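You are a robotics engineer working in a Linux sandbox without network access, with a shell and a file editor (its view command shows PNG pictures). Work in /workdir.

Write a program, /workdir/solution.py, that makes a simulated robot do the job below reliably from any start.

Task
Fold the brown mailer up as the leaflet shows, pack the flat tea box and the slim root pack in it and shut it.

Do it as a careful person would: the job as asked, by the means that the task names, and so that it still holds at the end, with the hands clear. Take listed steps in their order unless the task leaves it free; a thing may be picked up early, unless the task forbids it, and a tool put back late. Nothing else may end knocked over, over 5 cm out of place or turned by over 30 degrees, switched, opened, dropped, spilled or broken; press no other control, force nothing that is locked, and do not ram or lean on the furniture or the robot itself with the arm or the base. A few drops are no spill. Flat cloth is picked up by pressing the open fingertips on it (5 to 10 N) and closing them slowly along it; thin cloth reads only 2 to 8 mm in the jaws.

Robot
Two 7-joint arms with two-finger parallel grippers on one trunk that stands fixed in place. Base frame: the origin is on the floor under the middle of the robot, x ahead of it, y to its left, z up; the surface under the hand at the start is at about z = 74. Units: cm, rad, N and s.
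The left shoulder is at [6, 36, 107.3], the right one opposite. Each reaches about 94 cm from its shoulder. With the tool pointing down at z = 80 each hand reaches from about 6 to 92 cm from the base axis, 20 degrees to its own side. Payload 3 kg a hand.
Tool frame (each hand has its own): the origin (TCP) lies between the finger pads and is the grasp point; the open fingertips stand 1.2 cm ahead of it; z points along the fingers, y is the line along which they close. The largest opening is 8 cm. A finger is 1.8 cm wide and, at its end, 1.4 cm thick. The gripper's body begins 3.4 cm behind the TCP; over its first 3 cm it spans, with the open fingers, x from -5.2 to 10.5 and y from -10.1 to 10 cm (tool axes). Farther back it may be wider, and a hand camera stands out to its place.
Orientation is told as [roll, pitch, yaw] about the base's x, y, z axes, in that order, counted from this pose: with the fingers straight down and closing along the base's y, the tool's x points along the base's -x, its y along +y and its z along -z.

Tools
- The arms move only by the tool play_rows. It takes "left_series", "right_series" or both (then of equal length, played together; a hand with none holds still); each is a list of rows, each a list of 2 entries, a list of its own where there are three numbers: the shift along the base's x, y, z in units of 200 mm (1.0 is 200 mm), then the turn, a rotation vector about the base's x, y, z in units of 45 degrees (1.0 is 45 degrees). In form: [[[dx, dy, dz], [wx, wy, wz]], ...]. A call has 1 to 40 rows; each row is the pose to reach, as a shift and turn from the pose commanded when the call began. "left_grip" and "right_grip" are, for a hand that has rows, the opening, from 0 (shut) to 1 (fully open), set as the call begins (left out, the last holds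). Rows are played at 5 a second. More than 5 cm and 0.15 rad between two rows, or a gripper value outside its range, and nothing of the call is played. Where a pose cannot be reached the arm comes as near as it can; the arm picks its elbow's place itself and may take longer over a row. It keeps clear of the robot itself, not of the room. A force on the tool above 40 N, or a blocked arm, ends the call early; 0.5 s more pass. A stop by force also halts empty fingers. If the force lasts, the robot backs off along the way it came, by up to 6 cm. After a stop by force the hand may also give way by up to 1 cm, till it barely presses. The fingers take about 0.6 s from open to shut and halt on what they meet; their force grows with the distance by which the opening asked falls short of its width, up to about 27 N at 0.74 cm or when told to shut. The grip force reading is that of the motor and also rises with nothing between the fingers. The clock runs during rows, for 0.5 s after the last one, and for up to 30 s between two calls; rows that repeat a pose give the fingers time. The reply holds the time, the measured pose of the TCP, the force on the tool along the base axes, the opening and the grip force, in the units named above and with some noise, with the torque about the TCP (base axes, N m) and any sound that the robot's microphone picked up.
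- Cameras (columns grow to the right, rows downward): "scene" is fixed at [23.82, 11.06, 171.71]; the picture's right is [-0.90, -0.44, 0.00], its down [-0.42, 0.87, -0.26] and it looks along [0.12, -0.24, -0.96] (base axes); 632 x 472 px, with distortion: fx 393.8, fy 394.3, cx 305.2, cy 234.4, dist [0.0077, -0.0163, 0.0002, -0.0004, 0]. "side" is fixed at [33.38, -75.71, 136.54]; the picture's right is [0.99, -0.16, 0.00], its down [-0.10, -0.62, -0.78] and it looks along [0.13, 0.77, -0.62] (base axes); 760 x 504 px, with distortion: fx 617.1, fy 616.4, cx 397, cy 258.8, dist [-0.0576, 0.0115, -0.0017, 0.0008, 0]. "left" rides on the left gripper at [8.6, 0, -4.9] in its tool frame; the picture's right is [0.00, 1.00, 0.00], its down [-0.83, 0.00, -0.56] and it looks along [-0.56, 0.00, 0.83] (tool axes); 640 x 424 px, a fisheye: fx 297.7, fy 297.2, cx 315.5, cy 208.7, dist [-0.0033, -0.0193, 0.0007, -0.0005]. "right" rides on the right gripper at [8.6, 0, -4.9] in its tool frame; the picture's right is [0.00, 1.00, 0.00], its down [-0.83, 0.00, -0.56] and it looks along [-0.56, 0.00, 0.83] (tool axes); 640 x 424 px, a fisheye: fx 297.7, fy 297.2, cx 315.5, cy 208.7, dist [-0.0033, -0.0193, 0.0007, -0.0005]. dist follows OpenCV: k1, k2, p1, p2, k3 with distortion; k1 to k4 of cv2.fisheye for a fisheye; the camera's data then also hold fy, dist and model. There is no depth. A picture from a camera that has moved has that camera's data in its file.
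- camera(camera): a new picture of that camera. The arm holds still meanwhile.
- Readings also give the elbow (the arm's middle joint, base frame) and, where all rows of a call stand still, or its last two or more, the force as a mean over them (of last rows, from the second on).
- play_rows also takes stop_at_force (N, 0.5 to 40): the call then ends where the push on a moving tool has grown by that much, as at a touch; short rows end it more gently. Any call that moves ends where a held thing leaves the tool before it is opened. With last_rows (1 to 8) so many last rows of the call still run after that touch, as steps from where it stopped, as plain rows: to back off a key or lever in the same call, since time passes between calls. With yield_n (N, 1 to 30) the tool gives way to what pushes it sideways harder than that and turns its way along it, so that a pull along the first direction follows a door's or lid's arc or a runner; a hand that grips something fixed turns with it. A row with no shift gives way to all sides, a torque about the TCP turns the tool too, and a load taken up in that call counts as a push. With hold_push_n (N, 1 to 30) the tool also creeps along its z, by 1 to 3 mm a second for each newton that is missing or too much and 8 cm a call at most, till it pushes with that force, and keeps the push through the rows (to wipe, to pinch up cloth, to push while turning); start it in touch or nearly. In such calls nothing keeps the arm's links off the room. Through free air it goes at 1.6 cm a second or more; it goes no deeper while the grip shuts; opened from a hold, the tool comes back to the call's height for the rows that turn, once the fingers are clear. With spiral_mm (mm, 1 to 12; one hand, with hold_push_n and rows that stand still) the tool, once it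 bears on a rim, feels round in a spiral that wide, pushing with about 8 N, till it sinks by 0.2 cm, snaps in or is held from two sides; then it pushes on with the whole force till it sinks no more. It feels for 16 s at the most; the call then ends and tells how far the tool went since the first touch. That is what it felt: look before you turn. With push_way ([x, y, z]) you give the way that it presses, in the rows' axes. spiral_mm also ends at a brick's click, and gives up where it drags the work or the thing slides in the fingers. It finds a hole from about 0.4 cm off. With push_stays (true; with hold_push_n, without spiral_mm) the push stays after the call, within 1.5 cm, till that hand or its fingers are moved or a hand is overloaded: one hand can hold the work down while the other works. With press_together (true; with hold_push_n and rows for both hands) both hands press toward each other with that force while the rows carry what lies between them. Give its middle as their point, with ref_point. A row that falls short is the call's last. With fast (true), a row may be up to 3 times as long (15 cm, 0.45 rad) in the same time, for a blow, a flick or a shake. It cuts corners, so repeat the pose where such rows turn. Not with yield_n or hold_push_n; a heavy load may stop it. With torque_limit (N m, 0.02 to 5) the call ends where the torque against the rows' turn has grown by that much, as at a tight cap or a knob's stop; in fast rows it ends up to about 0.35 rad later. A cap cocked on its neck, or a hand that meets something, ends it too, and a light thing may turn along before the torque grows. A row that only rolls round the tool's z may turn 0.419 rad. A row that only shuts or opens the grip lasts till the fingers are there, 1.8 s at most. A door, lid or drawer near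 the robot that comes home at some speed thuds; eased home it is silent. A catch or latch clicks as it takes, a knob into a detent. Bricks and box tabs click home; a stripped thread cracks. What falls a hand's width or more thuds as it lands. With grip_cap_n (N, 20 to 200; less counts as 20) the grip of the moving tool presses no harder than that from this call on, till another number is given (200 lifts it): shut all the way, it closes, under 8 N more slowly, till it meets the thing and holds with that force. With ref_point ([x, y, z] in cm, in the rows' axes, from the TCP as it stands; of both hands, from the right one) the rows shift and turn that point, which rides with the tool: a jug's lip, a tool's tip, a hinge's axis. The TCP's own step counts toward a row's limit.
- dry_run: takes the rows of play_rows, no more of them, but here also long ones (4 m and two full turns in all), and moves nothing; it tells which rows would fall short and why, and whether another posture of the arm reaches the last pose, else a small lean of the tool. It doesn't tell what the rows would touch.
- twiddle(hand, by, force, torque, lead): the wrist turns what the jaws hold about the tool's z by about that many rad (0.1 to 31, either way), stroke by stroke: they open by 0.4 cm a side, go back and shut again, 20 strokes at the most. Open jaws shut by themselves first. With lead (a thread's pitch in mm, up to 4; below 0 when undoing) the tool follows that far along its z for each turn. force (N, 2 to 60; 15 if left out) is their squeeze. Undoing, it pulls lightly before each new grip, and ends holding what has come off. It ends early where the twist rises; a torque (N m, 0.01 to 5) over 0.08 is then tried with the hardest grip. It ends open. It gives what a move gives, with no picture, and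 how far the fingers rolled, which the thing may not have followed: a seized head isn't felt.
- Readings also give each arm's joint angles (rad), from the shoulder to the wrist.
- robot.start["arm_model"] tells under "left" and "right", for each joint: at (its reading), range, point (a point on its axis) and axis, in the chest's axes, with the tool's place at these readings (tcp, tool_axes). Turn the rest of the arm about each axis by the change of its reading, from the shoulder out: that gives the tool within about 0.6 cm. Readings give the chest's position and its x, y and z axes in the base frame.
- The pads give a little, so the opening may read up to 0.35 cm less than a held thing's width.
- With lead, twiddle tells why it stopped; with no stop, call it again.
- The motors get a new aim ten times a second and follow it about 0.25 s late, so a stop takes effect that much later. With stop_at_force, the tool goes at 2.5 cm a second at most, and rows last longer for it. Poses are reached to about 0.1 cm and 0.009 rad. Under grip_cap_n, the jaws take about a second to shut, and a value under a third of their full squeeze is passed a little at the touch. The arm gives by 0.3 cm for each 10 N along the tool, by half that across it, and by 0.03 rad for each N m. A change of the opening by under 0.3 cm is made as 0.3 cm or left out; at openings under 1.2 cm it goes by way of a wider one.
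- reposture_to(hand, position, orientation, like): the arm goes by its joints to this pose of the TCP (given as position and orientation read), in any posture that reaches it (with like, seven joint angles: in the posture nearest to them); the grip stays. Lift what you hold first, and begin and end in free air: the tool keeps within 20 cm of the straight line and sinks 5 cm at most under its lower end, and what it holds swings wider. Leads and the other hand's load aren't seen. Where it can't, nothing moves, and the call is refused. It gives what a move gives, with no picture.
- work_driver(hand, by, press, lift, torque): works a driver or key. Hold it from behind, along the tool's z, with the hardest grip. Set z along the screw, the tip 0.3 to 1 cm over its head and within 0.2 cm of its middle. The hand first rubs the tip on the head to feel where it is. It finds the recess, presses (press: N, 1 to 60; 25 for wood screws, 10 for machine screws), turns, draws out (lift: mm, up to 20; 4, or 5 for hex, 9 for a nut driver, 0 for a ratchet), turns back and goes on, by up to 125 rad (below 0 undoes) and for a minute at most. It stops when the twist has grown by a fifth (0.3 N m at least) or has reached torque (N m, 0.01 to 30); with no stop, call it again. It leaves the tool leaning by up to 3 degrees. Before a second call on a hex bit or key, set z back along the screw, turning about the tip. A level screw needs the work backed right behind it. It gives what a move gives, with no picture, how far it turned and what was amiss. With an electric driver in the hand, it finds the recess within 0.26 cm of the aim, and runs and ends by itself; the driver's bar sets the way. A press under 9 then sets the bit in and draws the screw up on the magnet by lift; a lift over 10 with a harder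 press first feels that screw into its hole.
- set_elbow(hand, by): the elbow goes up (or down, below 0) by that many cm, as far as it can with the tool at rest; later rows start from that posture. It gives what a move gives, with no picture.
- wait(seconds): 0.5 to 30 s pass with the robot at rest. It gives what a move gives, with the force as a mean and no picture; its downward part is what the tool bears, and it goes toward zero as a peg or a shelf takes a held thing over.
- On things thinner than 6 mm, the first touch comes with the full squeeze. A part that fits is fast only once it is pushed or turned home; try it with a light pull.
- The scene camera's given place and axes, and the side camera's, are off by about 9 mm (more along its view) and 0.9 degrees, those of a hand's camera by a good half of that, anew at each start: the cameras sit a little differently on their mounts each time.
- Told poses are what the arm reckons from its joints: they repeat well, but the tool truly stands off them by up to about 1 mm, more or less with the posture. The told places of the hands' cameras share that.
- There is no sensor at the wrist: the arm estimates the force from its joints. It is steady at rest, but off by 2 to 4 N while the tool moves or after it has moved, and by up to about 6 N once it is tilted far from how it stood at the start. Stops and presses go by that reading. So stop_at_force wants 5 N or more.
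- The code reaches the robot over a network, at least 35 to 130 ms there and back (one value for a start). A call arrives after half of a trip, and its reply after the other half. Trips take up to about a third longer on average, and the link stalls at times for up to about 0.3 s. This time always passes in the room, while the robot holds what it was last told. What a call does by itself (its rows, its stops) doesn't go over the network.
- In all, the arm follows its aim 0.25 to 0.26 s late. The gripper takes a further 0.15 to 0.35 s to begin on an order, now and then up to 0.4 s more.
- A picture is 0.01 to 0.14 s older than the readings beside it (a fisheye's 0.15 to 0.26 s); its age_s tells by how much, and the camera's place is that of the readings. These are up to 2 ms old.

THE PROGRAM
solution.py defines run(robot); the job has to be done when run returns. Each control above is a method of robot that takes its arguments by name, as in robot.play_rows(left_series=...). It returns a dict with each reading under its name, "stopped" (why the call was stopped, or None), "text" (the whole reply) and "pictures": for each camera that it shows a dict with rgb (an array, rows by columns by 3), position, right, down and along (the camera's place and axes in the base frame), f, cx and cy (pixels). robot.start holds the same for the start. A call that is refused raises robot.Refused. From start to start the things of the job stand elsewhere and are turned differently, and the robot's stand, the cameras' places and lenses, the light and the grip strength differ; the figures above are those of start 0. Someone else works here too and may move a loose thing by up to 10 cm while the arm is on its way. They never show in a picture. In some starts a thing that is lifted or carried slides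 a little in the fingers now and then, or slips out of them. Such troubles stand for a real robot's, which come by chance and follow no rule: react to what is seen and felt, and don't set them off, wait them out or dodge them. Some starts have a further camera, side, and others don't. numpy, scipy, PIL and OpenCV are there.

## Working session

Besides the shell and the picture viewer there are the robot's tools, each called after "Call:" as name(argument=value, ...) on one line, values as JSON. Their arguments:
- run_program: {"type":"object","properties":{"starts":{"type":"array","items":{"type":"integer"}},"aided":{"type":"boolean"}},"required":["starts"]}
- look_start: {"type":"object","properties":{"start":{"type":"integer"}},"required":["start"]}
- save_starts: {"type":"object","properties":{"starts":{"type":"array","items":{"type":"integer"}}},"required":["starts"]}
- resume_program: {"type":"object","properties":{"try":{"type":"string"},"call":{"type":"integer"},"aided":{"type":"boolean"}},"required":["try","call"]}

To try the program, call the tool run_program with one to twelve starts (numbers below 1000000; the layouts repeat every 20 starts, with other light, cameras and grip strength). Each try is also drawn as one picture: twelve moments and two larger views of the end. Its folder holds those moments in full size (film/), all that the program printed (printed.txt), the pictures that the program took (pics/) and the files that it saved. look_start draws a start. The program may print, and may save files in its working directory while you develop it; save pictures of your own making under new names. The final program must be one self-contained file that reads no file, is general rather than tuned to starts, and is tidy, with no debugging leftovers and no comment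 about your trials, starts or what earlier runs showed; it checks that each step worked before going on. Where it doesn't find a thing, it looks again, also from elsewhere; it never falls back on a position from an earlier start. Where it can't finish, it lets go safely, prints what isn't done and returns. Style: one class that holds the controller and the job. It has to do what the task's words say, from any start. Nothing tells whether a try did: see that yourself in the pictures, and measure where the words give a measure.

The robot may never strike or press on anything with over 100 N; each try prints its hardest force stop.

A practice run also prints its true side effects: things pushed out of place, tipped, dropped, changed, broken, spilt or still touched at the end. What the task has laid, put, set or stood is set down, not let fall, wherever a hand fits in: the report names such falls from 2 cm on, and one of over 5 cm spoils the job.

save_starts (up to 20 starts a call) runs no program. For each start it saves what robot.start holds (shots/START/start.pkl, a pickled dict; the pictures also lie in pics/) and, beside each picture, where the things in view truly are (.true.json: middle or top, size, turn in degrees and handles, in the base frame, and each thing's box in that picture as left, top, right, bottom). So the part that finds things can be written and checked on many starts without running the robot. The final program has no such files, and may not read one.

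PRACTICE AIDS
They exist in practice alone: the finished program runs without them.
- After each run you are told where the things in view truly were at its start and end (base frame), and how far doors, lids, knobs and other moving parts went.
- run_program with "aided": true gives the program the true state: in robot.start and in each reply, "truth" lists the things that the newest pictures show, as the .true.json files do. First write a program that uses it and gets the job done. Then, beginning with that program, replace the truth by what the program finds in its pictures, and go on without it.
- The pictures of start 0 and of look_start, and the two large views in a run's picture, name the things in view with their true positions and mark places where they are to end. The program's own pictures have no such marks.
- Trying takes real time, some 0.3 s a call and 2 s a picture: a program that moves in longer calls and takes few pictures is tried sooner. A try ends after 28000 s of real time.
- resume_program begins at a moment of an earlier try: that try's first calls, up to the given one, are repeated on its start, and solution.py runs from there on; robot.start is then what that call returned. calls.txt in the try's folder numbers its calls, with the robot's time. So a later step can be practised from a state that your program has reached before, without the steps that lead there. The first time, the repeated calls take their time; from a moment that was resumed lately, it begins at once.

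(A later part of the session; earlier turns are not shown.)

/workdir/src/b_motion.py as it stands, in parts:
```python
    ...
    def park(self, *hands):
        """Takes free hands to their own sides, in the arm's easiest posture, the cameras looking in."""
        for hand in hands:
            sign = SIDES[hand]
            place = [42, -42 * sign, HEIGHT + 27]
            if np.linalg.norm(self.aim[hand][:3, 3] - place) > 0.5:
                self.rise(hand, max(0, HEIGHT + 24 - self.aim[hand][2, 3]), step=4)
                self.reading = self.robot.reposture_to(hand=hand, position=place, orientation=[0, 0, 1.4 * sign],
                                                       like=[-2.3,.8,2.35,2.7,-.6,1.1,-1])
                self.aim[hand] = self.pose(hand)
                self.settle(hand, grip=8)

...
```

```bash
cd /workdir && cat src/d_job.py
```

```text
    # ---------------------------------------------------------------- the flat blank

    def survey(self):
        """Finds the blank, sets the cameras right on it and finds the table's edge."""
        self.park(*SIDES)
        views = [self.look(camera) for camera in ("scene", *SIDES)]
        self.search(views[0])
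        self.fit(views[:1], PLACE)
        middle = shift(*apply(self.box, [0, 4, 0])) @ turn(z=-90)
        for hand in SIDES:
            for point, camera, lean in (((2, -2, 13), 25, 0), ((3, 0, 25), -10, -15), ((12, -3, 25), -90, 0)):
                self.settle(hand, self.at(hand, point, camera, lean=lean, frame=middle))
                views.append(self.look(hand))
            self.park(hand)
        self.fit(views, PLACE | {(camera, i): 0.8 for camera in ("scene", *SIDES) for i in range(6)}, (20, 14, 9, 5, 3, 3))
        self.bench = self.find_edge(np.max([self.ground(view, "table") for view in views[3:]], 0) > 0.5)
        self.bench = self.bench @ shift((np.linalg.inv(self.bench) @ self.box)[0, 3])
        self.map_room(views)

    def way(self, start, goal):
        """Places for the mailer on a way from here to there that keeps clear of other things."""
        change = np.linalg.inv(start) @ goal
        yaw = np.degrees(np.arctan2(change[1, 0], change[0, 0]))
        return [self.roomy(shift(*(goal - start)[:3, 3] * index / 10) @ start @ turn(z=yaw * index / 10), slack, (-slack / 2, slack / 2))
                for index, slack in enumerate((0, 2, 4, 4, 4, 4, 4, 4, 3, 1, 0))]

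    def notch(self, hand, box, play):
        """Where the shut fingers stand on the table in the notch between a back ear and a wing."""
        level = self.at(hand, (0, 0, 0), -90, frame=self.bench)
        box = box @ np.diag([SIDES[hand], 1, 1, 1])
        normals, offsets = np.array([[0.517, 0.856], [0.774, -0.633]]), np.array([13.5, -0.18])
        reach = np.abs(normals @ box[:3, :2].T @ level[:3, :2]) @ [0.9, 1.4]
        level[:3, 3] = apply(box, [*np.linalg.solve(normals, offsets + reach + play), TIP + 0.06])
        return level

    def slide(self, goal):
        """Cages the blank between the fingers of both hands and slides it to a new place."""
        entry = {hand: self.notch(hand, self.box, 0.7) for hand in SIDES}
        self.move({hand: [shift(z=up) @ entry[hand] for up in (12, 1.2)] for hand in SIDES}, dict.fromkeys(SIDES, 0))
        self.move({hand: [entry[hand]] for hand in SIDES}, step=0.3, rest=0.2)
        way = self.way(self.box, goal)
        self.move({hand: [self.notch(hand, box, 0.25) for box in way] for hand in SIDES}, step=0.8)
        self.move({hand: [shift(z=24) @ self.aim[hand]] for hand in SIDES})
        self.box = goal

    def bring_to_edge(self):
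        goal = self.roomy(self.bench @ shift(y=8.8), 8, (0, 0))
        self.slide(goal)
        self.overview()
        print('off goal',(np.linalg.inv(goal)@self.box)[:2,[0,3]].ravel()[1:])

    def fold_front(self):
        """Holds the floor down and wedges the overhanging front wall up and well past upright."""
        def finger(place, ahead):
            return self.at("right", (2.8, place[0] - 4.66, place[1]), -90, ahead, tool=(-0.9, 0, TIP))

        def wedge(angle, ahead, under=1.8, gap=0.0):
            return finger((5.68 + gap) * unit(180 - angle) + under * unit(ahead - 90), ahead)

        def arc(angle):
            return finger(4.3 * unit(180 - angle) + [0, 0.15], 33)

        self.press_down("left", self.at("left", (0, 2.3, 1.8), 90, -33), 25)
        self.go("right", shift(z=8) @ wedge(0, 18, gap=0.5), grip=0)
        for ahead in (30, 27, 24, 22, 20, 18):
            trial = self.series("right", [wedge(0, ahead, -1, 0.7), wedge(0, ahead, gap=0.7)])
            if not self.robot.dry_run(right_series=trial).get("right hand would fall short"):
                break
        self.go("right", wedge(0, ahead, -2, 0.4))
        self.go("right", wedge(0, ahead, gap=0.4), wedge(0, ahead), step=0.6)
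        self.go("right", *[wedge(angle, np.interp(angle, [20, 60], [ahead, 33])) for angle in range(4, 57, 4)])
        self.go("right", *[arc(angle) for angle in range(64, 143, 6)], rest=4)
        self.note(f"front {ahead}", "right")
        self.go("right", *[arc(angle) for angle in range(130, 59, -10)], shift(z=10) @ arc(60))
        self.back_off("left", 12)
        self.state["front"] = 79
        self.park("right")
        self.overview("front")

    def wall_grip(self, hand, angle, lean=20, height=3.9, frame=None):
        """The pinch on the front wall by which the mailer is held."""
        y, z = height * unit(180 - angle)
        return self.at(hand, (4.5, y - 4.66, z + 0.15), 0, 90 - angle, lean, frame=frame)

    def take_hold(self, hand, grip, opening=2.6):
        self.settle(hand, grip @ shift(z=-9), grip=opening)
        self.go(hand, grip, step=1.5)
        self.pinch(hand)

    def chain(self, frame, tilt, lift, front, back, lid, tuck):
        """The pinches on front wall and tuck for a tilted and lifted floor and these folds."""
        root = np.array([-4.66, 0.15 + lift])
        headings = np.cumsum([tilt, back, lid, tuck])
        end = root + unit(headings) @ [9.32, 5.68, 8.97, 3]
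        return {"left": self.at("left", (2.5, *root + 3 * unit(180 - front + tilt)), 0, 90 - front + tilt, frame=frame),
                "right": self.at("right", (1.5, *end), 0, headings[-1] - 90, frame=frame)}

    def bend(self, frame, hands, shapes, rest=0.4):
        poses = [self.chain(frame, *shape) for a, b in zip(shapes, shapes[1:])
                 for shape in np.linspace(a, b, int(np.abs(np.subtract(a, b)).max() / 6) + 2)[1:]]
        self.move({hand: [pose[hand] for pose in poses] for hand in hands}, rest=rest)
        self.check_pinch(*hands)

    def fold_back(self):
        """Creases tuck and lid in the air, then holds the floor down and drives the back wall up by them."""
        across = self.roomy(self.bench @ shift(-7, 12) @ turn(z=-90), 9, (-3, 0))
        standing = (0, 0, self.state["front"], 0, 0, 0)
        self.take_hold("left", self.chain(self.box, *standing)["left"], 4)
        self.bend(self.box, ["left"], [standing, (10, 4, 70, 0, 0, 0)], 0)
        self.go("left", self.chain(across, 10, 10, 60, 0, 0, 0)["left"], self.chain(across, 18, 16, 53, 0, 0, 0)["left"])
        self.box = across
        offered = (15.5, 16, 50.5, 0, 0, 0)
        grip = self.chain(across, *offered)["right"]
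        self.settle("right", grip @ shift(z=-7))
        self.note("offer", "scene", "right")
        self.go("right", grip, step=1.5)
        self.pinch("right")
        creased, laid = (35, 8, 88, -7, -95, 128), (0, 0.1, 78, 10, -16, 92)
        self.bend(across, SIDES, [offered, (25, 16, 50, 0, 0, -18), (33, 16, 58, -5, -20, -3), (40, 16, 70, -7, -50, 30),
                                  (40, 13, 80, -7, -85, 90), creased], 4)
        self.note("creased", "scene")
        self.bend(across, SIDES, [creased, (10, 3, 75, 0, -30, 100), laid])
        self.let_go("left", 3, 6)
        self.press_down("left", self.at("left", (0, -2.3, 1.7), -90, 10), 28)
        driven, tucked = (0, 0, 70, 143, -113, 45), (0, 0, 70, 90, -125, 105)
        self.bend(across, ["right"], [laid, (0, 0, 70, 20, -32, 85), (0, 0, 70, 50, -65, 80), (0, 0, 70, 90, -90, 65),
                                      (0, 0, 70, 120, -105, 55), driven], 4)
        self.note("driven", "scene")
        self.bend(across, ["right"], [driven, tucked], 3)
        self.bend(across, ["right"], [tucked, (0, 0, 70, 80, -70, 70)])
        self.let_go("right", 4, 8)
        self.rise("left", 10)
        self.state.update(back=76, lid=-76, tuck=71)
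        self.overview("front", "back", "lid", "tuck")

    def turn_square(self):
        """Takes the mailer by its front wall and turns it, lid away, to where both hands can work."""
        depth = np.clip(42 - self.bench[0, 3], 9, 14)
        way = self.way(self.box, self.roomy(self.bench @ shift(y=depth), 9, (-2, 1)))
        self.take_hold("left", self.wall_grip("left", self.state["front"]))
        self.go("left", *[self.wall_grip("left", 88, frame=box) for box in way], step=1, rest=0.4)
        self.check_pinch("left")
        self.box = way[-1]
        self.state["front"] = 88
        self.note("square", "scene", "right")
        self.fit([self.look("scene"), self.look("right")], PLACE | {"back": 5, "lid": 5, "tuck": 5})
        self.note("fit")

    # ---------------------------------------------------------------- the side walls

    def fold_ear(self, hand, end):
        """Sweeps the front (-1) or back (1) ear round to well past square with the shut fingers."""
        def finger(angle, out=0.0, wide=0.0):
            radius = np.interp(angle, [0, 45, 90, 140], [3.2, 2.7, 2.8, 3.3])
            x, y = radius * unit(-angle) + (0.15 + 1.4 * abs(unit(angle)[0])) * unit(90 - angle)
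            place = 7.48 + x + out, end * (y + wide + (4.71 if end < 0 else 5.06)), 2
            return self.at(hand, place, 0, lean=np.interp(angle, [35, 60, 90], [28, 15, 5]), tool=(-0.9, 0, TIP))

        self.go(hand, shift(z=9) @ finger(0, 3, 1.6), grip=0)
        self.go(hand, finger(0, 3, 1.6), finger(0, 0, 1.6), *map(finger, (0, 15, 30, 45, *range(60, 141, 10))), step=2, rest=3)
        self.note("ear", hand)
        self.go(hand, *map(finger, (120, 105, 90, 70)), finger(70, 3), rest=0.4)
        self.note("rest", hand)
        self.state[f"{hand} {'front' if end < 0 else 'back'} ear"] = 82

    def scoop(self, hand, x, z, lean, opening, frame=None):
        """The pose with the tip of the outer finger at this place beside the side wall."""
        return self.at(hand, (x, 0, z), -90, lean=lean, tool=(0, -opening / 2, TIP), frame=frame)

    def crease_wall(self, hand, pivot):
        """Tips the mailer so that the side wall's end leaves the table, pinches it and swings the wall up."""
        holder, box = OTHER[hand], self.box
        hold = np.linalg.inv(box) @ self.aim[holder]
        hinge = shift(-SIDES[hand] * pivot)

        def scoop(x, z, lean=50):
            return self.scoop(hand, x, z, lean, 5, np.eye(4))

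        def pinched(*folds):
            x, z = unit(np.cumsum(folds)) @ [5.69, 0.69, 3.9]
            return self.at(hand, (7.84 + x, 0, 0.15 + z), -90, lean=90 - sum(folds), frame=np.eye(4))

        def both(stages, grip=None, sink=0.0, **options):
            frames = [box @ hinge @ turn(y=-SIDES[hand] * tip * 440 / (20 + pivot)) @ np.linalg.inv(hinge) for _, tip in stages]
            self.move({hand: [frame @ pose for frame, (pose, _) in zip(frames, stages)],
                       holder: [frame @ shift(z=-sink) @ hold for frame in frames]}, grip and {hand: grip}, **options)

        self.go(hand, shift(z=8) @ self.aim[hand], box @ scoop(23, 9, 38), grip=5)
        both([(scoop(23, 5, 42), 0.5), (scoop(22, -1.5), 1)])
        self.note("tipped", hand)
        both([(scoop(18.3, -1.3), 1), (scoop(16.9, 0.9), 0.9), (scoop(16.2, 2.5), 0.75)], step=1, rest=0.2)
        both([(pinched(5, 22, 13), 0.75)], 0.001, step=0.5, rest=0.8)
        self.check_pinch(hand, holder)
        both([(pinched(12, 28, 15), 0)], step=1, rest=0.2)
        self.note("hem", hand)
        both([(pinched(*folds), 0) for folds in ((22, 24, 12), (35, 18, 10), (50, 12, 8), (70, 5, 5), (91, -3, 0))],
             sink=0.3, step=0.7, rest=4)
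        self.note("up", hand)
        both([(pinched(70, 5, 3), 0), (pinched(50, 10, 5), 0)], rest=0.2)
        self.let_go(hand, 4, 4.5)
        self.note("rest", hand, "scene")

    def stand_back_wall(self, hand):
        """Draws the sagging back wall upright by its ear; the other hand then bears on both long walls."""
        holder = OTHER[hand]

        def finger(y, z):
            return self.at(hand, (7.9, y, z), 0, lean=5, tool=(0, 0, TIP))

        def span(y, z, ahead):
            return self.at(holder, (5, y, z + 0.17), 0, ahead, 27, tool=(0, 0, TIP))

        self.go(hand, self.at(hand, (13, 2, 15), 0, lean=5), finger(3.6, 12), finger(3.6, 6.3), grip=0)
        self.go(hand, finger(3.6, 5.6), finger(2.6, 5.5), finger(1.8, 5.45), step=0.3)
        self.note("drag", hand, "scene")
        self.go(holder, self.wall_grip(holder, 83))
        self.let_go(holder, 2, 4)
        self.settle(holder, span(-0.5, 6.8, 3), grip=8)
        self.go(holder, span(-0.5, 6.2, 3), span(0.3, 6.2, 3), span(0.3, 5.5, 1.2), step=0.2)
        self.go(hand, finger(2.2, 7), finger(2.6, 12))
        self.note("span", hand, "scene")

    def roll_wall(self, hand):
        """Rolls the side wall over the ears, draws its two layers together and presses the tab home."""
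        self.settle(hand, self.scoop(hand, 23, 12, 25, 4), self.scoop(hand, 24, 3.2, 30, 4), grip=4)
        self.go(hand, *[self.scoop(hand, *place, 4) for place in
                        ((19, 3.2, 33), (14, 4.2, 38), (11.5, 4.6, 38), (9.5, 4.6, 38), (8.25, 3.8, 38))], step=1, rest=0.2)
        self.note("over", hand)
        self.clicked = False
        self.go(hand, self.scoop(hand, 8.1, 3.2, 16, 4), self.scoop(hand, 8.1, 2.2, 6, 4), step=0.5, rest=0.2)
        self.note("down", hand)
        for opening in (2.2, 1.6, 1.15):
            self.go(hand, self.scoop(hand, 8.03, 2, 0, opening), grip=opening, rest=0.6)
        self.note(f"closed {self.clicked}", hand)
        self.go(hand, self.scoop(hand, 8.03, 1.1, 0, 1.15), step=0.15, rest=0.6)
        self.note(f"home {self.clicked}", hand)
        self.let_go(hand, 3.5, 8)
        self.state.update({f"{hand} {panel}": 90 for panel in ("front ear", "back ear", "outer", "top", "inner")}, front=88, back=87)

    def first_side(self):
        for end in (-1, 1):
            self.fold_ear("right", end)
        self.crease_wall("right", 20)
        self.stand_back_wall("right")
        self.roll_wall("right")
        self.back_off("left", 6)
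        self.park("right")
        self.overview("back", "lid", "tuck", "right outer")

    def second_side(self):
        self.take_hold("right", self.wall_grip("right", 89, 30, 4.6))
        for end in (-1, 1):
            self.fold_ear("left", end)
        self.crease_wall("left", 8)
        self.roll_wall("left")
        self.park("left")
        self.let_go("right")
        self.overview("back", "lid", "tuck", "left outer")

    # ---------------------------------------------------------------- packing and shutting

    def pack(self, name, level):
        place, score = max((self.find_good(view, name) for view in self.overview()), key=lambda found: found[1])
        hand = "left" if place[1, 3] > self.state["y"] else "right"

        def over(place, height):
            yaw = np.degrees(np.arctan2(place[1, 0], place[0, 0]))
            easy = 35 * SIDES[hand]
            return shift(*place[:2, 3], HEIGHT + height) @ turn(z=easy + wrap(yaw - easy, 180)) @ DOWN

        self.settle(hand, over(place, 22), over(place, 12))
        place, score2 = self.find_good(self.look(hand), name)
        print(name, place[:2, 3], score, score2)
        self.go(hand, over(place, 5))
        self.go(hand, over(place, 2.05), step=1)
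        self.go(hand, grip=0, rest=1.6, grip_cap_n=20)
        width = self.width(hand)
        self.go(hand, over(place, 12), self.at(hand, (0, 0.1, 12), 0), self.at(hand, (0, 0.1, 9), 0))
        self.go(hand, self.at(hand, (0, 0.1, level), 0), step=0.5, rest=0.2)
        self.note(f"low {width} {self.width(hand)}", hand)
        self.go(hand, grip=width + 0.6, rest=1, grip_cap_n=200)
        self.rise(hand, 8, step=1)

    def fold_wing(self, hand):
        """Pinches a wing, rolls it up while bowing the lid down, and pushes it well past square."""
        def lid(slope):
            return self.box @ shift(0, 4.7, 5.83) @ turn(x=slope)

        def pinched(angle, slope, nod=0, offset=(0, 0)):
            x, z = 3.7 * unit(angle) + offset
            return self.at(hand, (6.7 + x, 5.2, z), -90, lean=90 - angle, nod=nod, frame=lid(slope))

        def pushed(angle, lean, opening=4, slope=-39, nod=20):
            x, z = 3 * unit(angle) + 0.15 * unit(angle - 90)
            return self.at(hand, (6.7 + x, 5, z), -90, lean=lean, nod=nod, tool=(0.9, -opening / 2, TIP), frame=lid(slope))

        self.go(hand, pinched(55, 6, 0, (7, 8)), grip=5)
        self.go(hand, pinched(50, 6, 0, (6, -1.8)), pinched(45, 6, 0, (0.5, -1.8)), step=2)
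        self.go(hand, pinched(45, 3), grip=0, rest=1)
        self.check_pinch(hand)
        self.go(hand, pinched(60, 0, 5), pinched(80, 0, 10), pinched(95, -10, 15), pinched(105, -25, 20),
                pinched(108, -38, 20), step=1, rest=0.2)
        self.go(hand, pushed(108, -18, 2), grip=2, rest=0.6)
        self.go(hand, pushed(110, 0), grip=4, rest=0.4)
        self.go(hand, pushed(120, 15), pushed(135, 20), pushed(148, 20), step=0.3, rest=4)
        self.note("wing", hand)
        self.go(hand, pushed(130, 20), pushed(130, 20, 4, -20, 10), pushed(120, 20, 4, 0, 0), pushed(100, 20, 4, 12, 0),
                pushed(70, 20, 4, 10, 0), step=1, rest=0.2)
        self.back_off(hand, 6)
        self.note("rest", hand)
        self.state[f"{hand} wing"] = 94

    def wing(self, hand):
        holder = OTHER[hand]
        self.take_hold(holder, self.wall_grip(holder, 89, 35, 4.7), 2.2)
        self.fold_wing(hand)
        self.let_go(holder, 2.2)
        self.park(hand)
        self.overview("lid", "tuck", f"{hand} wing")

    def shut(self):
        def rim(z):
            return self.at("left", (7.75, -2.5, z), 0, lean=45, tool=(0.9, 0, TIP))

        self.settle("left", rim(10) @ shift(z=-5), rim(7), grip=0)
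        self.go("left", rim(5.55), step=0.3, rest=0.2)

        def lifter(slope, out=0.0):
            far = slope < 60
            y, z = (9.15 + out) * unit(slope) if far else 7 * unit(slope) + 0.15 * unit(slope - 90)
            return self.at("right", (4, 4.7 + y, 5.83 + z), -90, np.interp(slope, [70, 115], [-25, 0]), tool=(0.9, 0, TIP - 2 * far))

        self.go("right", lifter(5, 2.5) @ shift(z=-10), lifter(5, 2.5), grip=0)
        self.go("right", *map(lifter, (5, 20, 35, 50, 65, 80, 95, 110, 120, 128, 135)), step=1, rest=4)
        self.note("flip", "right", "scene")
        self.go("right", lifter(120), lifter(105), lifter(105) @ shift(z=-6), step=1)
        self.note("rest", "right", "scene")

        def straddle(slope, tuck, on_lid, on_tuck):
            corner = np.array([4.68, 5.83]) + 8.97 * unit(180 - slope)
            rear = corner + on_lid * unit(-slope) + 0.15 * unit(90 - slope)
            front = corner + on_tuck * unit(180 - slope + tuck) + 0.15 * unit(90 - slope + tuck)
            ahead = np.degrees(np.arctan2(*(rear - front)[::-1]))
            return self.at("right", (2.5, *(rear + front) / 2), 0, ahead, 10, tool=(0.9, 0, TIP)), np.linalg.norm(rear - front)

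        def rear_finger(y, z):
            return self.at("right", (1, y - 3, z), 0, lean=10, tool=(0.9, 0, TIP))

        pose, opening = straddle(66, 72, 2.3, 3)
        self.settle("right", pose @ shift(z=-4), grip=opening + 1)
        self.go("right", pose, step=1, rest=0.2)
        for stage in ((56, 80, 2.4, 3), (50, 95, 2.6, 2.9), (46, 106, 2.8, 2.8), (42, 115, 3.1, 2.7),
                      (33, 117, 3.6, 2.6), (24, 112, 4.2, 2.3)):
            pose, opening = straddle(*stage)
            self.go("right", pose, grip=opening, step=0.4, rest=0.4)
        self.note("tucked", "right", "scene")
        self.go("right", rear_finger(0.3, 7.7), grip=6, step=0.3, rest=0.4)
        self.go("right", rear_finger(0, 7), step=0.3)
        self.back_off("left", 8)
        self.go("right", rear_finger(0, 5.85), step=0.2, rest=1)
        self.note("down", "right", "scene")
        self.rise("right", 1, step=0.3)
        self.state.update(lid=90, tuck=90)
        self.park("right")
        self.overview("lid")
```

```bash
cd /workdir && cat dev/fake.py; echo -----; cat dev/debug.py; echo -----; cat dev/t2.py; echo -----; cat mk.py; echo ----; cat dev/off.py; echo ----; cat dev/kin.py; echo ----; cat dev/mont.py dev/calls.sh
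```

```text
"""kinematic check of solution.py (debug build) without physics: fake.py [-v] layouts..."""
import sys,os; os.environ['OMP_NUM_THREADS']='1'; sys.path.insert(0,'/workdir/dev')
exec(compile(open('/workdir/solution.py').read(),'solution.py','exec'))
from geo import truth
from edges import EDGES
import kin, lib
os.chdir('/tmp'); cv2.setNumThreads(1)
def seg(a,b,r,k): return [(*p,r) for p in np.linspace(a,b,k)]
HB=lib.BOXES[:6]
HP=np.concatenate([np.stack(np.meshgrid(*[np.linspace(a,b,int((b-a)/2.5)+2) for a,b in B]),-1).reshape(-1,3) for B in HB])
def body(arm,q):
    x,R,P,A=arm.fk(q); d=A[4]*np.sign(A[4]@(P[4]-P[3])); sg=A[5]*arm.sg; z=R[:,2]; w=x-z*((x-P[4])@z)
    S=seg(P[1],P[2],6.5,5)+seg(P[3]-6*A[3],P[3]+6*A[3],6.5,3)+seg(P[4]-38.4*d,P[4]-23*d,5.6,4)+seg(P[4]-20*d+4*sg,P[4]-5*d+9.5*sg,3.6,6)+seg(P[4]-1*sg,P[4]+8.8*sg,4.7,4)+seg(P[4],w,4.5,3)+seg(w-4*z,w+7*z,4.6,5)
    return np.array(S),x,R
NAMES=['upper']*5+['elbow']*3+['fore']*4+['strut']*6+['j6']*4+['l6']*3+['l7']*5
def hd(pts,x,R):
    d=np.abs(((pts-x)@R)[:,None]-HB.mean(2))-(HB[...,1]-HB[...,0])/2
    return (np.linalg.norm(np.maximum(d,0),axis=2)+np.minimum(d.max(2),0)).min(1)
def clear(a,b):
    D=np.linalg.norm(a[0][:,None,:3]-b[0][:,:3],axis=2)-a[0][:,3:]-b[0][:,3]; i,j=np.unravel_index(D.argmin(),D.shape)
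    o=[(D.min(),NAMES[i]+'/'+NAMES[j])]
    for u,v,f in ((a,b,'%s/hand'),(b,a,'hand/%s')):
        e=hd(u[0][:,:3],*v[1:])-u[0][:,3]; o.append((e.min(),f%NAMES[e.argmin()]))
        if np.linalg.norm(u[1]-v[1])<26: o.append((hd(HP@u[2].T+u[1],*v[1:]).min(),'hands'))
    return min(o)
def trunk(b):
    H=HP@b[2].T+b[1]; return min((np.hypot(*b[0][:,:2].T)-b[0][:,3]).min(),np.hypot(*H[:,:2].T).min())-6.7
class Fake:
    Refused=KeyError
    def __init__(s,n):
        s.start=pickle.load(open(f'/workdir/shots/{n}/start.pkl','rb')); s.s=dict(s.start); s.s['text']='t: click'; s.bad={}
        s.arm={h:kin.Arm(h) for h in SIDES}; s.q={h:np.array(s.s[h+'_joint angles']) for h in SIDES}
        for h,a in s.arm.items(): a.sg=np.sign(a.ax[5][1])*SIDES[h]
        s.b={h:body(s.arm[h],s.q[h]) for h in SIDES}
    def flag(s,kind,v,info=''):
        f=sys._getframe(1); st=[]
        while f:
            if f.f_code.co_filename=='solution.py' and f.f_code.co_name not in ('f','move','go','settle','rise','back_off','both','bend','let_go','take_hold','press_down'): st.append(f'{f.f_code.co_name}:{f.f_lineno}')
            f=f.f_back
        k=(st[0],kind)
        if k not in s.bad or v<s.bad[k][0]: s.bad[k]=(v,info)
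    def rows(s,h,series):
        S=np.array(series); R=(Rotation.from_rotvec(S[:,1]*np.pi/4)*Rotation.from_euler('xyz',s.s[h+'_orientation']))
        return s.s[h+'_position']+S[:,0]*20,R
    def play_rows(s,**a):
        s.s=dict(s.s); s.s['stopped']='x' if 'stop_at_force' in a else None
        P={h:s.rows(h,a[h+'_series']) for h in SIDES if h+'_series' in a}; n=len(next(iter(P.values()))[0]); assert n<=40
        for i in range(n):
            if i and all(a[h+'_series'][i]==a[h+'_series'][i-1] for h in P): continue
            for h,(p,R) in P.items():
                q,e=s.arm[h].ik(s.q[h],p[i],R[i].as_matrix()@lib.R0,gain=0,it=3)
                if e>.1: q,e=s.arm[h].ik(q,p[i],R[i].as_matrix()@lib.R0,gain=0,it=40)
                jump=np.abs(q-s.q[h]).max(); s.q[h]=q; s.b[h]=body(s.arm[h],q); m=s.arm[h].margin(q)
                if e>.3: s.flag(h[0]+' SHORT',-e,f'j{m.argmin()+1}')
                elif m.min()<.04: s.flag(h[0]+' limit',m.min(),f'j{m.argmin()+1}')
                if jump>.6: s.flag(h[0]+' jump',-jump)
                if trunk(s.b[h])<0: s.flag(h[0]+' trunk',trunk(s.b[h]))
                B=s.b[h]; H=lib.HULL@B[2].T+B[1]; low=min((B[0][:,2]-B[0][:,3]).min(),H[:,2].min())-74
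                if low<2.2: s.flag(h[0]+' low',low)
                pts=np.r_[B[0],np.c_[H,H[:,0]*0]]; L=apply(s.leaf,pts[:,:3]); dl=(np.linalg.norm(np.maximum(np.abs(L)-[20,.3,14.5],0),axis=1)-pts[:,3]).min()
                if dl<3: s.flag(h[0]+' leaflet',dl)
            c=clear(s.b['left'],s.b['right'])
            if c[0]<(.5 if c[1]=='hands' else 1.5): s.flag('gap',*c)
        for h,(p,R) in P.items():
            s.s[h+'_position']=list(p[-1]+[0,0,.9*('stop_at_force' in a)]); s.s[h+'_orientation']=list(R[-1].as_euler('xyz')); s.s[h+'_joint angles']=s.q[h]
            if h+'_grip' in a: s.s[h+'_width']=4.7 if a.get('grip_cap_n')==20 else max(.29,a[h+'_grip']*8)
        s.s['t']=round(s.s['t']+.5+n*.2,1); return s.s
    def reposture_to(s,hand,position,orientation,like=None):
        s.q[hand],e=s.arm[hand].ik(np.array(like,float),np.array(position),Rotation.from_euler('xyz',orientation).as_matrix()@lib.R0,gain=0,it=30); s.b[hand]=body(s.arm[hand],s.q[hand])
        s.s={**s.s,hand+'_position':position,hand+'_orientation':orientation,hand+'_joint angles':s.q[hand]}; return s.s
    def camera(s,camera): return {'pictures':{camera:s.start['pictures'][camera]}}
    def dry_run(s,right_series):
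        q=s.q['right']; p,R=s.rows('right',right_series)
        for i in range(len(p)): q,e=s.arm['right'].ik(q,p[i],R[i].as_matrix()@lib.R0,gain=0,it=30)
        return {'right hand would fall short':e>.3 or trunk(body(s.arm['right'],q))<0}
    def wait(s,seconds): return s.s
def one(n):
    T=truth(n); m=T['brown mailer']; ex,ey=EDGES[tuple(m['centre'][:2])]; bench=shift(ex,0,74)@turn(z=ey-90); F=Fake(n)
    lf=T.get('leaflet') or {'centre':[ex+52,m['centre'][1],87.3],'yaw':ey-90}
    F.leaf=np.linalg.inv(shift(*lf['centre'])@turn(z=lf['yaw'])@turn(x=-28))
    P={k:shift(*T[t]['centre'])@turn(z=T[t]['yaw']) for k,t in (('root pack','slim root pack'),('tea box','flat tea box'))}
    room=np.min([(np.abs(apply(np.linalg.inv(P[k]),GRID)[...,:2])-np.array(GOODS[k])/2).max(2) for k in P]+[37-apply(np.linalg.inv(bench),GRID)[...,1]],0).astype(np.float32)
    class D(Debug):
        quiet=True
        def look(s,c): return {'camera':c}
        def search(s,v,*a):
            if s.bench is None: s.state.update(x=m['centre'][0],y=m['centre'][1],yaw=m['yaw'])
        def fit(s,*a,**k): return 500
        def misfit(s,*a): return 0
        def ground(s,*a): return 0
        def find_edge(s,*a): return bench
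        def map_room(s,*a): s.room=room
        def find_good(s,v,k): return P[k],1
        def keep(s,t): s.marks=getattr(s,'marks',[])+[(round(s.state['x']),round(s.state['y']))]
    for k,v in OVER.items(): setattr(D,k,v)
    d=D(F); trial(d); return F.bad,d.robot.log,d.marks
OVER={}
if __name__=='__main__':
    from multiprocessing import Pool
    N=[int(a) for a in sys.argv[1:] if a.isdigit()] or list(range(20))
    out=sys.stdout; sys.stdout=open(os.devnull,'w'); res=Pool(2).map(one,N); sys.stdout=out
    pickle.dump(dict(zip(N,res)),open('/tmp/fake.pkl','wb'))
    for k in sorted({k for r in res for k in r[0]},key=lambda k:int(k[0].split(':')[1])):
        L=sorted((r[0][k],n) for n,r in zip(N,res) if k in r[0])
        print(*k,f'x{len(L)}',' '.join(f'{n}:{v:.1f}{i}' for (v,i),n in L[:3]))
-----


import pickle, traceback
np.set_printoptions(precision=2, suppress=True, linewidth=200)
class Spy:
    def __init__(s, r): s.r = r; s.log = []; s.start = r.start; s.Refused = r.Refused; s.truth = {}; s.n = 0
    def __getattr__(s, k):
        def f(**a):
            o = getattr(s.r, k)(**a); s.n += 1
            for t in o.get('truth') or []: s.truth[t['name'].replace('brown mailer ', '')] = t
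            if 'left_joint angles' in o and k != 'dry_run':
                s.log.append({'n': s.n, **{q: v for q, v in o.items() if q not in ('pictures', 'truth', 'text')}})
                e = [l[:150] for l in o['text'].split('\n') if not l.startswith(('left_', 'right_', 'chest', 't:', 'left joints', 'right joints')) and 'as much as was asked' not in l and 'stops so far' not in l]
                if e: print('  >>', s.n, o['t'], e)
            return o
        return f
AB = {'front wall': 'f', 'back wall': 'b', 'lid': 'l', 'tuck flap': 't'}
for _s in SIDES:
    for _k, _a in (('front ear', 'fe'), ('back ear', 'be'), ('outer wall', 'o'), ('wall top', 'p'), ('inner wall', 'i'), ('lid wing', 'w')): AB[f'{_s} {_k}'] = _s[0].upper() + _a
class Debug(MailerPacker):
    quiet = ()
    def __init__(s, robot):
        super().__init__(Spy(robot)); s.shown = {}
    def note(s, tag, *cams):
        if s.quiet is True or tag in s.quiet: return
        for c in cams: s.robot.camera(camera=c)
        T, s.robot.truth = s.robot.truth, {}
        out = f"{s.robot.n} {tag}"; m = T.get('brown mailer')
        if m:
            e = apply(np.linalg.inv(s.box), m['centre']); out += f" e({e[0]:.2f},{e[1]:.2f},{wrap(m['yaw']-s.state['yaw']):.1f})" + (f" tilt{m['tilt']}" if m['tilt'] else '')
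        for k, a in AB.items():
            if k in T and abs(T[k]['now'] - s.shown.get(k, 0)) > 1.5: s.shown[k] = T[k]['now']; out += f" {a}{T[k]['now']:.0f}"
        for h in SIDES:
            F = s.box[:3, :3].T @ s.reading[h + '_contact_force']
            if np.linalg.norm(F) > 6.5: out += f" F{h[0]}({F[0]:.0f},{F[1]:.0f},{F[2]:.0f})"
        print(out)
    def keep(s, tag=''):
        print('KEEP', tag, s.robot.n, s.reading['t'])
        pickle.dump({k: v for k, v in s.__dict__.items() if k not in ('robot', 'rim', 'reading')}, open(f'keep_{tag}.pkl', 'wb'))
def run(robot):
    if KEPT: robot.start = {**robot.start, **robot.wait(seconds=0.5)}
    d = Debug(robot)
    if KEPT: d.__dict__.update(pickle.loads(KEPT)); d.robot.n = N0 + 1
    try: trial(d)
    except Exception: print(traceback.format_exc()[-700:])
    pickle.dump(d.robot.log, open('log.pkl', 'wb'))
-----
STAGES=[('survey',),('bring_to_edge',),('fold_front',),('fold_back',),('turn_square',),('first_side',),('second_side',),('pack','root pack',3.9),('pack','tea box',4.15),('overview',),('wing','right'),('wing','left'),('shut',)]
def trial(d):
    for i,(k,*a) in enumerate(STAGES):
        if i<getattr(d,'done',0): continue
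        getattr(d,k)(*a); d.done=i+1; d.keep(str(i))
-----
#!/usr/bin/env python3
"""mk.py [trial.py [RUN tag N]] : no args = final program"""
import sys,glob
s=''.join(open(f).read() for f in sorted(glob.glob('/workdir/src/*.py')))
a=sys.argv[1:]
if a:
    s+=open('/workdir/dev/debug.py').read()+open(a[0]).read()
    s+='\nKEPT=%r\nN0=%s\n'%((open(glob.glob(f'/workdir/runs/{a[1]}*/**/keep_{a[2]}.pkl',recursive=True)[0],'rb').read(),a[3]) if len(a)>1 else (None,0))
open('/workdir/solution.py','w').write(s); compile(s,'s','exec')
----
import sys,time,glob,os; sys.path.insert(0,'/workdir/dev')
from geo import pickle,truth,Image,loadpic
exec(''.join(open(f).read() for f in sorted(glob.glob('/workdir/src/*.py'))))
np.set_printoptions(precision=2,suppress=True,linewidth=200)
class Stub:
    Refused=KeyError
    def __init__(s,n): s.start=pickle.load(open(f'/workdir/shots/{n%20}/start.pkl','rb'))
def load(run,tag=None):
    r=glob.glob(f'/workdir/runs/{run}')[0]; p=MailerPacker(Stub(int(r.split('start')[1])))
    if tag: p.__dict__.update(pickle.load(open(f'{r}/keep_{tag}.pkl','rb')))
    p.pic=lambda n:(lambda f:p.digest(f[:-4].split('_')[-1],loadpic(f)))(glob.glob(f'{r}/pics/{n:03d}_*.png')[0])
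    p.nums=sorted({int(os.path.basename(f).split('_')[0]) for f in glob.glob(f'{r}/pics/*.png')})[1:]
    return p
def show(ims,n=2):
    ims=[np.uint8(np.clip(i,0,255)) for i in ims]; ims=[np.dstack([i]*3) if i.ndim==2 else i for i in ims]
    h=max(i.shape[0] for i in ims); w=max(i.shape[1] for i in ims)
    M=np.zeros((h*((len(ims)+n-1)//n),w*min(n,len(ims)),3),np.uint8)
    for k,i in enumerate(ims): M[k//n*h:k//n*h+i.shape[0],k%n*w:k%n*w+i.shape[1]]=i
    Image.fromarray(M).save('/workdir/v/m.png')
def overlay(p,v):
    im=np.array(v['rgb']).copy()
    for r in p.rims(): cv2.polylines(im,[np.rint(p.project(v,r[:,:,0].mean(1))*8).astype(np.int32,order='C')],True,(0,0,255),1,cv2.LINE_AA,3)
    return im
----
import numpy as np, pickle
from scipy.spatial.transform import Rotation as Rot
from lib import rx,ry,rz,V,R0
S=pickle.load(open('/workdir/shots/5/start.pkl','rb'))
def rod(a,t):
    K=np.array([[0,-a[2],a[1]],[a[2],0,-a[0]],[-a[1],a[0],0]]); return np.eye(3)+np.sin(t)*K+(1-np.cos(t))*K@K
class Arm:
    def __init__(s,h):
        m=S['arm_model'][h]; c=V(*S['chest position'])
        s.q0=V(*m['at']); s.lo,s.hi=np.array(m['range']).T
        s.pt=np.array(m['point'])+c; s.ax=np.array(m['axis'],float); s.ax/=np.linalg.norm(s.ax,axis=1)[:,None]
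        s.tcp=V(*m['tcp'])+c; s.R=np.array(m['tool_axes']).T
    def fk(s,q):
        R=np.eye(3); t=np.zeros(3); P=[];A=[]
        for p,a,d in zip(s.pt,s.ax,q-s.q0):
            P.append(R@p+t); A.append(R@a); E=rod(a,d); t=t+R@(p-E@p); R=R@E
        return R@s.tcp+t,R@s.R,np.array(P),np.array(A)
    def ik(s,q,p,R,gain=0.05,it=12):
        for i in range(it):
            x,X,P,A=s.fk(q); e=np.r_[(p-x)/30,Rot.from_matrix(R@X.T).as_rotvec()]
            J=np.r_[np.cross(A,x-P).T/30,A.T]; Ji=J.T@np.linalg.inv(J@J.T+1e-3*np.eye(6))
            g=np.exp(-(q-s.lo)/.3)-np.exp(-(s.hi-q)/.3)
            dq=Ji@e+(np.eye(7)-Ji@J)@g*gain*(i<it-3)
            q=np.clip(q+dq*min(1,.3/np.abs(dq).max()),s.lo,s.hi)
        x,X,P,A=s.fk(q); return q,np.linalg.norm(p-x)+30*Rot.from_matrix(R@X.T).magnitude()
    def margin(s,q): return np.minimum(q-s.lo,s.hi-q)
----
import sys,glob
from PIL import Image
run=glob.glob('/workdir/runs/'+sys.argv[1]+'*')[0]; ims=[]
for a in sys.argv[2:]:
    n,*c=a.split(':'); im=Image.open(sorted(glob.glob(f'{run}/pics/*{n}*.png')+glob.glob(f'{run}/film/{n}*.png')+glob.glob(f'{run}/{n}*.png'))[0]).convert('RGB')
    if c: im=im.crop(tuple(map(int,c[0].split(','))))
    k=400/im.height; ims.append(im.resize((int(im.width*k),400),Image.LANCZOS))
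n=3 if len(ims) in (3,5,6,9) else 2; w=max(i.width for i in ims)
M=Image.new('RGB',(w*min(n,len(ims)),400*((len(ims)+n-1)//n)))
for i,im in enumerate(ims): M.paste(im,(i%n*w,i//n*400))
M.save('/workdir/v/m.png')
#!/bin/bash
sed -n "${2:-1},${3:-9999}p" /workdir/runs/$1*/calls.txt | grep -v camera | tr '\n' ';' | sed 's/ s play_rows//g'; echo
```

View /workdir/start0/pics/000_scene.png

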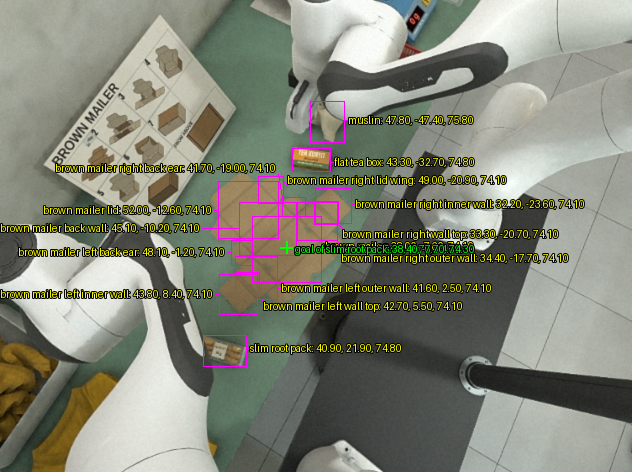

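```bash
cd /workdir && sed -i 's/like=\[-2.3,.8,2.35,2.7,-.6,1.1,-1\]/like=[-1.95, 1.39, 1.99, 2.62, -1.11, 1.62, -0.69]/' src/b_motion.py && ./mk.py dev/t2.py && time python3 dev/fake.py | cut -c1-110; cat dev/edges.py; ls runs | tail -12
```

```text
park:196 r SHORT x9 16:-64.8j2 9:-24.0j1 18:-4.8j2
park:196 l limit x6 13:0.0j2 15:0.0j2 6:0.0j6
park:196 r limit x4 8:0.0j2 17:0.0j2 15:0.0j7
park:196 r jump x1 9:-1.1
park:196 l SHORT x6 14:-12.4j5 17:-11.4j5 15:-11.0j5
park:196 r trunk x5 9:-8.5 6:-1.4 16:-1.2
pinch:204 r SHORT x3 4:-2.2j2 0:-1.0j4 14:-0.5j4
pinch:204 l limit x12 10:0.0j2 3:0.0j2 6:0.0j2
pinch:204 r limit x15 9:0.0j2 19:0.0j2 5:0.0j2
fold_front:488 l low x20 13:-0.8 15:-0.8 7:-0.8
fold_front:489 r limit x11 14:0.0j4 7:0.0j7 15:0.0j7
fold_front:489 r jump x6 6:-0.9 9:-0.8 16:-0.7
fold_front:489 r SHORT x14 7:-8.2j7 9:-6.4j7 18:-5.5j2
fold_front:494 r limit x9 1:0.0j7 2:0.0j7 3:0.0j7
fold_front:494 r jump x3 9:-1.0 15:-0.7 7:-0.6
fold_front:494 r trunk x1 9:-1.6
fold_front:494 r SHORT x14 18:-7.0j2 7:-6.5j2 16:-6.3j2
fold_front:494 r low x7 3:1.5 1:1.5 19:1.5
fold_front:495 r trunk x3 9:-5.0 15:-2.3 13:-0.7
fold_front:495 r SHORT x10 18:-6.9j2 7:-6.4j2 16:-6.1j2
fold_front:495 r low x20 2:-1.8 11:-1.8 12:-1.8
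fold_front:495 r limit x11 10:0.0j2 9:0.0j7 13:0.0j7
fold_front:496 r low x20 11:-1.4 2:-1.4 12:-1.4
fold_front:496 r limit x12 17:0.0j2 9:0.0j7 13:0.0j7
fold_front:496 r SHORT x9 18:-5.8j2 7:-5.5j2 16:-5.2j2
fold_front:496 r trunk x4 15:-7.0 13:-6.2 9:-5.0
fold_front:497 r SHORT x9 18:-5.5j2 7:-5.1j2 16:-4.8j2
fold_front:497 r low x20 7:1.9 13:1.9 0:1.9
fold_front:497 r limit x13 0:0.0j2 4:0.0j2 6:0.0j2
fold_front:497 r trunk x5 15:-8.3 9:-7.7 13:-6.7
fold_front:499 r trunk x6 15:-7.9 13:-6.9 9:-6.9
fold_front:499 r SHORT x10 9:-12.1j1 18:-5.8j2 7:-5.4j2
fold_front:499 r limit x12 4:0.0j2 6:0.0j2 14:0.0j2
fold_back:533 l limit x2 13:0.0j4 15:0.0j4
fold_back:534 l limit x1 13:0.0j4
fold_back:535 l limit x5 13:0.0j4 6:0.0j6 7:0.0j6
fold_back:535 l SHORT x1 15:-3.0j6
fold_back:539 r limit x14 2:0.0j2 5:0.0j2 12:0.0j2
fold_back:539 r SHORT x3 9:-9.2j2 18:-2.3j4 4:-1.1j4
fold_back:541 r limit x13 9:0.0j2 14:0.0j4 18:0.0j4
fold_back:541 r SHORT x5 9:-6.7j2 4:-2.7j2 0:-1.4j4
fold_back:544 r SHORT x3 4:-4.7j2 0:-3.2j2 14:-2.2j2
fold_back:544 l limit x9 15:0.0j5 6:0.0j6 7:0.0j6
fold_back:544 r limit x16 1:0.0j2 2:0.0j2 3:0.0j2
fold_back:544 l SHORT x1 15:-4.2j5
fold_back:547 l limit x1 15:0.0j5
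fold_back:548 l limit x1 15:0.0j5
fold_back:549 l limit x3 14:0.0j6 17:0.0j6 15:0.0j5
fold_back:549 l SHORT x2 14:-0.4j6 17:-0.3j6
fold_back:551 gap x19 13:0.6l7/hand 9:0.6l7/hand 3:0.6l7/hand
fold_back:551 r limit x1 16:0.0j7
fold_back:551 r jump x1 16:-3.1
fold_back:551 r trunk x1 16:-10.7
fold_back:551 r SHORT x1 16:-104.3j2
fold_back:554 r trunk x1 16:-12.0
fold_back:554 r SHORT x1 16:-61.1j2
fold_back:554 gap x19 10:1.4l7/hand 5:1.4l7/hand 19:1.4l7/hand
fold_back:555 r SHORT x1 16:-62.5j2
fold_back:555 r trunk x1 16:-11.2
fold_back:556 r trunk x1 16:-9.7
fold_back:556 r SHORT x1 16:-63.9j2
fold_back:557 l SHORT x2 14:-0.6j6 17:-0.4j6
fold_back:557 l limit x2 14:0.0j6 17:0.0j6
turn_square:566 l limit x11 3:0.0j2 6:0.0j2 7:0.0j2
fold_ear:584 l limit x8 3:0.0j2 10:0.0j2 13:0.0j2
fold_ear:584 r limit x12 0:0.0j2 2:0.0j2 5:0.0j2
fold_ear:584 l SHORT x4 3:-3.4j4 6:-2.9j4 15:-2.5j4
fold_ear:584 r SHORT x4 0:-5.0j4 4:-4.7j4 14:-2.1j4
fold_ear:585 r SHORT x2 0:-2.8j4 4:-2.3j4
fold_ear:585 l low x20 6:2.2 7:2.2 3:2.2
fold_ear:585 r low x20 9:2.2 4:2.2 0:2.2
fold_ear:585 l limit x17 3:0.0j2 6:0.0j2 7:0.0j2
fold_ear:585 r limit x17 1:0.0j2 2:0.0j2 4:0.0j2
fold_ear:585 l SHORT x3 3:-1.5j4 6:-0.8j4 15:-0.8j4
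fold_ear:587 l limit x3 13:0.0j2 15:0.0j2 3:0.0j2
fold_ear:587 r limit x1 11:0.0j2
crease_wall:613 l limit x5 14:0.0j2 17:0.0j2 1:0.0j2
crease_wall:613 r limit x6 7:0.0j2 9:0.0j2 18:0.0j2
crease_wall:614 r low x20 1:1.6 7:1.6 6:1.6
crease_wall:614 l limit x15 7:0.0j2 8:0.0j2 9:0.0j2
crease_wall:614 r limit x15 1:0.0j2 6:0.0j2 7:0.0j2
crease_wall:616 l limit x19 0:0.0j2 1:0.0j2 3:0.0j2
crease_wall:616 r limit x20 0:0.0j2 1:0.0j2 3:0.0j2
crease_wall:616 r low x20 1:1.6 13:1.6 7:1.6
crease_wall:617 r low x20 4:2.2 13:2.2 10:2.2
crease_wall:617 l limit x19 7:0.0j2 4:0.0j2 13:0.0j2
crease_wall:617 r limit x20 13:0.0j2 3:0.0j2 19:0.0j2
crease_wall:619 l limit x19 3:0.0j2 6:0.0j2 7:0.0j2
crease_wall:619 r limit x20 13:0.0j2 3:0.0j2 10:0.0j2
crease_wall:621 l limit x16 3:0.0j2 6:0.0j2 7:0.0j2
crease_wall:621 r limit x1 9:0.0j2
crease_wall:624 l limit x11 15:0.0j2 3:0.0j2 6:0.0j2
crease_wall:624 r limit x4 9:0.0j2 4:0.0j2 0:0.0j2
crease_wall:625 l limit x3 7:0.0j2 6:0.0j2 3:0.0j2
crease_wall:625 r limit x4 9:0.0j2 4:0.0j2 0:0.0j2
stand_back_wall:638 r limit x2 9:0.0j2 4:0.0j2
stand_back_wall:641 l limit x6 7:0.0j2 6:0.0j2 3:0.0j2
stand_back_wall:642 l limit x6 7:0.0j2 6:0.0j2 3:0.0j2
stand_back_wall:643 l limit x12 3:0.0j2 6:0.0j2 7:0.0j2
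stand_back_wall:644 l limit x15 3:0.0j2 6:0.0j2 7:0.0j2
roll_wall:651 l limit x20 0:0.0j2 1:0.0j2 2:0.0j2
roll_wall:651 r limit x20 0:0.0j2 1:0.0j2 2:0.0j2
roll_wall:655 l limit x8 6:0.0j2 3:0.0j2 7:0.0j2
roll_wall:655 r limit x8 4:0.0j2 0:0.0j2 14:0.0j2
roll_wall:655 gap x20 1:0.0hands 5:0.0hands 19:0.0hands
roll_wall:658 gap x20 1:-0.2hands 5:-0.2hands 19:-0.2hands
roll_wall:660 gap x20 16:0.3hands 8:0.3hands 4:0.3hands
roll_wall:662 gap x20 8:0.3hands 16:0.3hands 4:0.3hands
first_side:671 l limit x12 13:0.0j2 15:0.0j2 10:0.0j2
pack:696 l limit x1 6:0.0j4
pack:696 l SHORT x1 6:-1.0j4
pack:699 l limit x1 6:0.0j4
pack:700 l limit x1 1:0.0j7
pack:700 l SHORT x1 1:-0.6j7
pack:701 l limit x1 1:0.0j7
pack:703 l limit x1 6:0.0j4
pack:703 l SHORT x1 6:-1.0j4
wing:740 l limit x12 10:0.0j2 3:0.0j2 6:0.0j2
wing:740 r limit x15 19:0.0j2 5:0.0j2 12:0.0j2
wing:742 l limit x12 10:0.0j2 3:0.0j2 6:0.0j2
wing:742 r limit x15 19:0.0j2 5:0.0j2 12:0.0j2
shut:750 l limit x20 0:0.0j2 1:0.0j2 2:0.0j2
shut:751 l limit x20 0:0.0j2 1:0.0j2 2:0.0j2
shut:758 r SHORT x1 13:-1.0j2
shut:784 l limit x10 13:0.0j2 10:0.0j2 19:0.0j2
EDGES={(38.0, -7.6): (24.7, -3.8), (54.1, -4.2): (34.4, 6.6), (48.1, -16.5): (34.7, -3.4), (49.5, 6.9): (33.0, 5.0), (44.4, -8.7): (26.6, -7.6), (53.1, -9.5): (37.3, -3.3), (39.9, 6.3): (22.9, 1.9), (38.2, 4.0): (23.3, 1.1), (47.6, 3.0): (28.2, -2.9), (37.5, 3.2): (23.5, -7.0), (48.9, 7.7): (33.4, -0.3), (47.0, -12.2): (32.1, -0.5), (45.7, -14.4): (36.0, -5.1), (44.6, 13.6): (27.2, 3.2), (44.5, -4.6): (23.3, -1.1), (35.6, 10.9): (24.6, 0.8), (37.9, -2.7): (27.7, -6.5), (39.4, -1.7): (25.1, 3.6), (42.0, 3.2): (22.9, -1.1), (55.5, -10.2): (37.9, -4.1)}
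040_start5
041_start5
042_start5
043_start5
044_start5
045_start5
046_start5
047_start14
047_start3
048_start14
048_start15
048_start19
real	0m38.759s
user	1m9.881s
sys	0m0.303s
```

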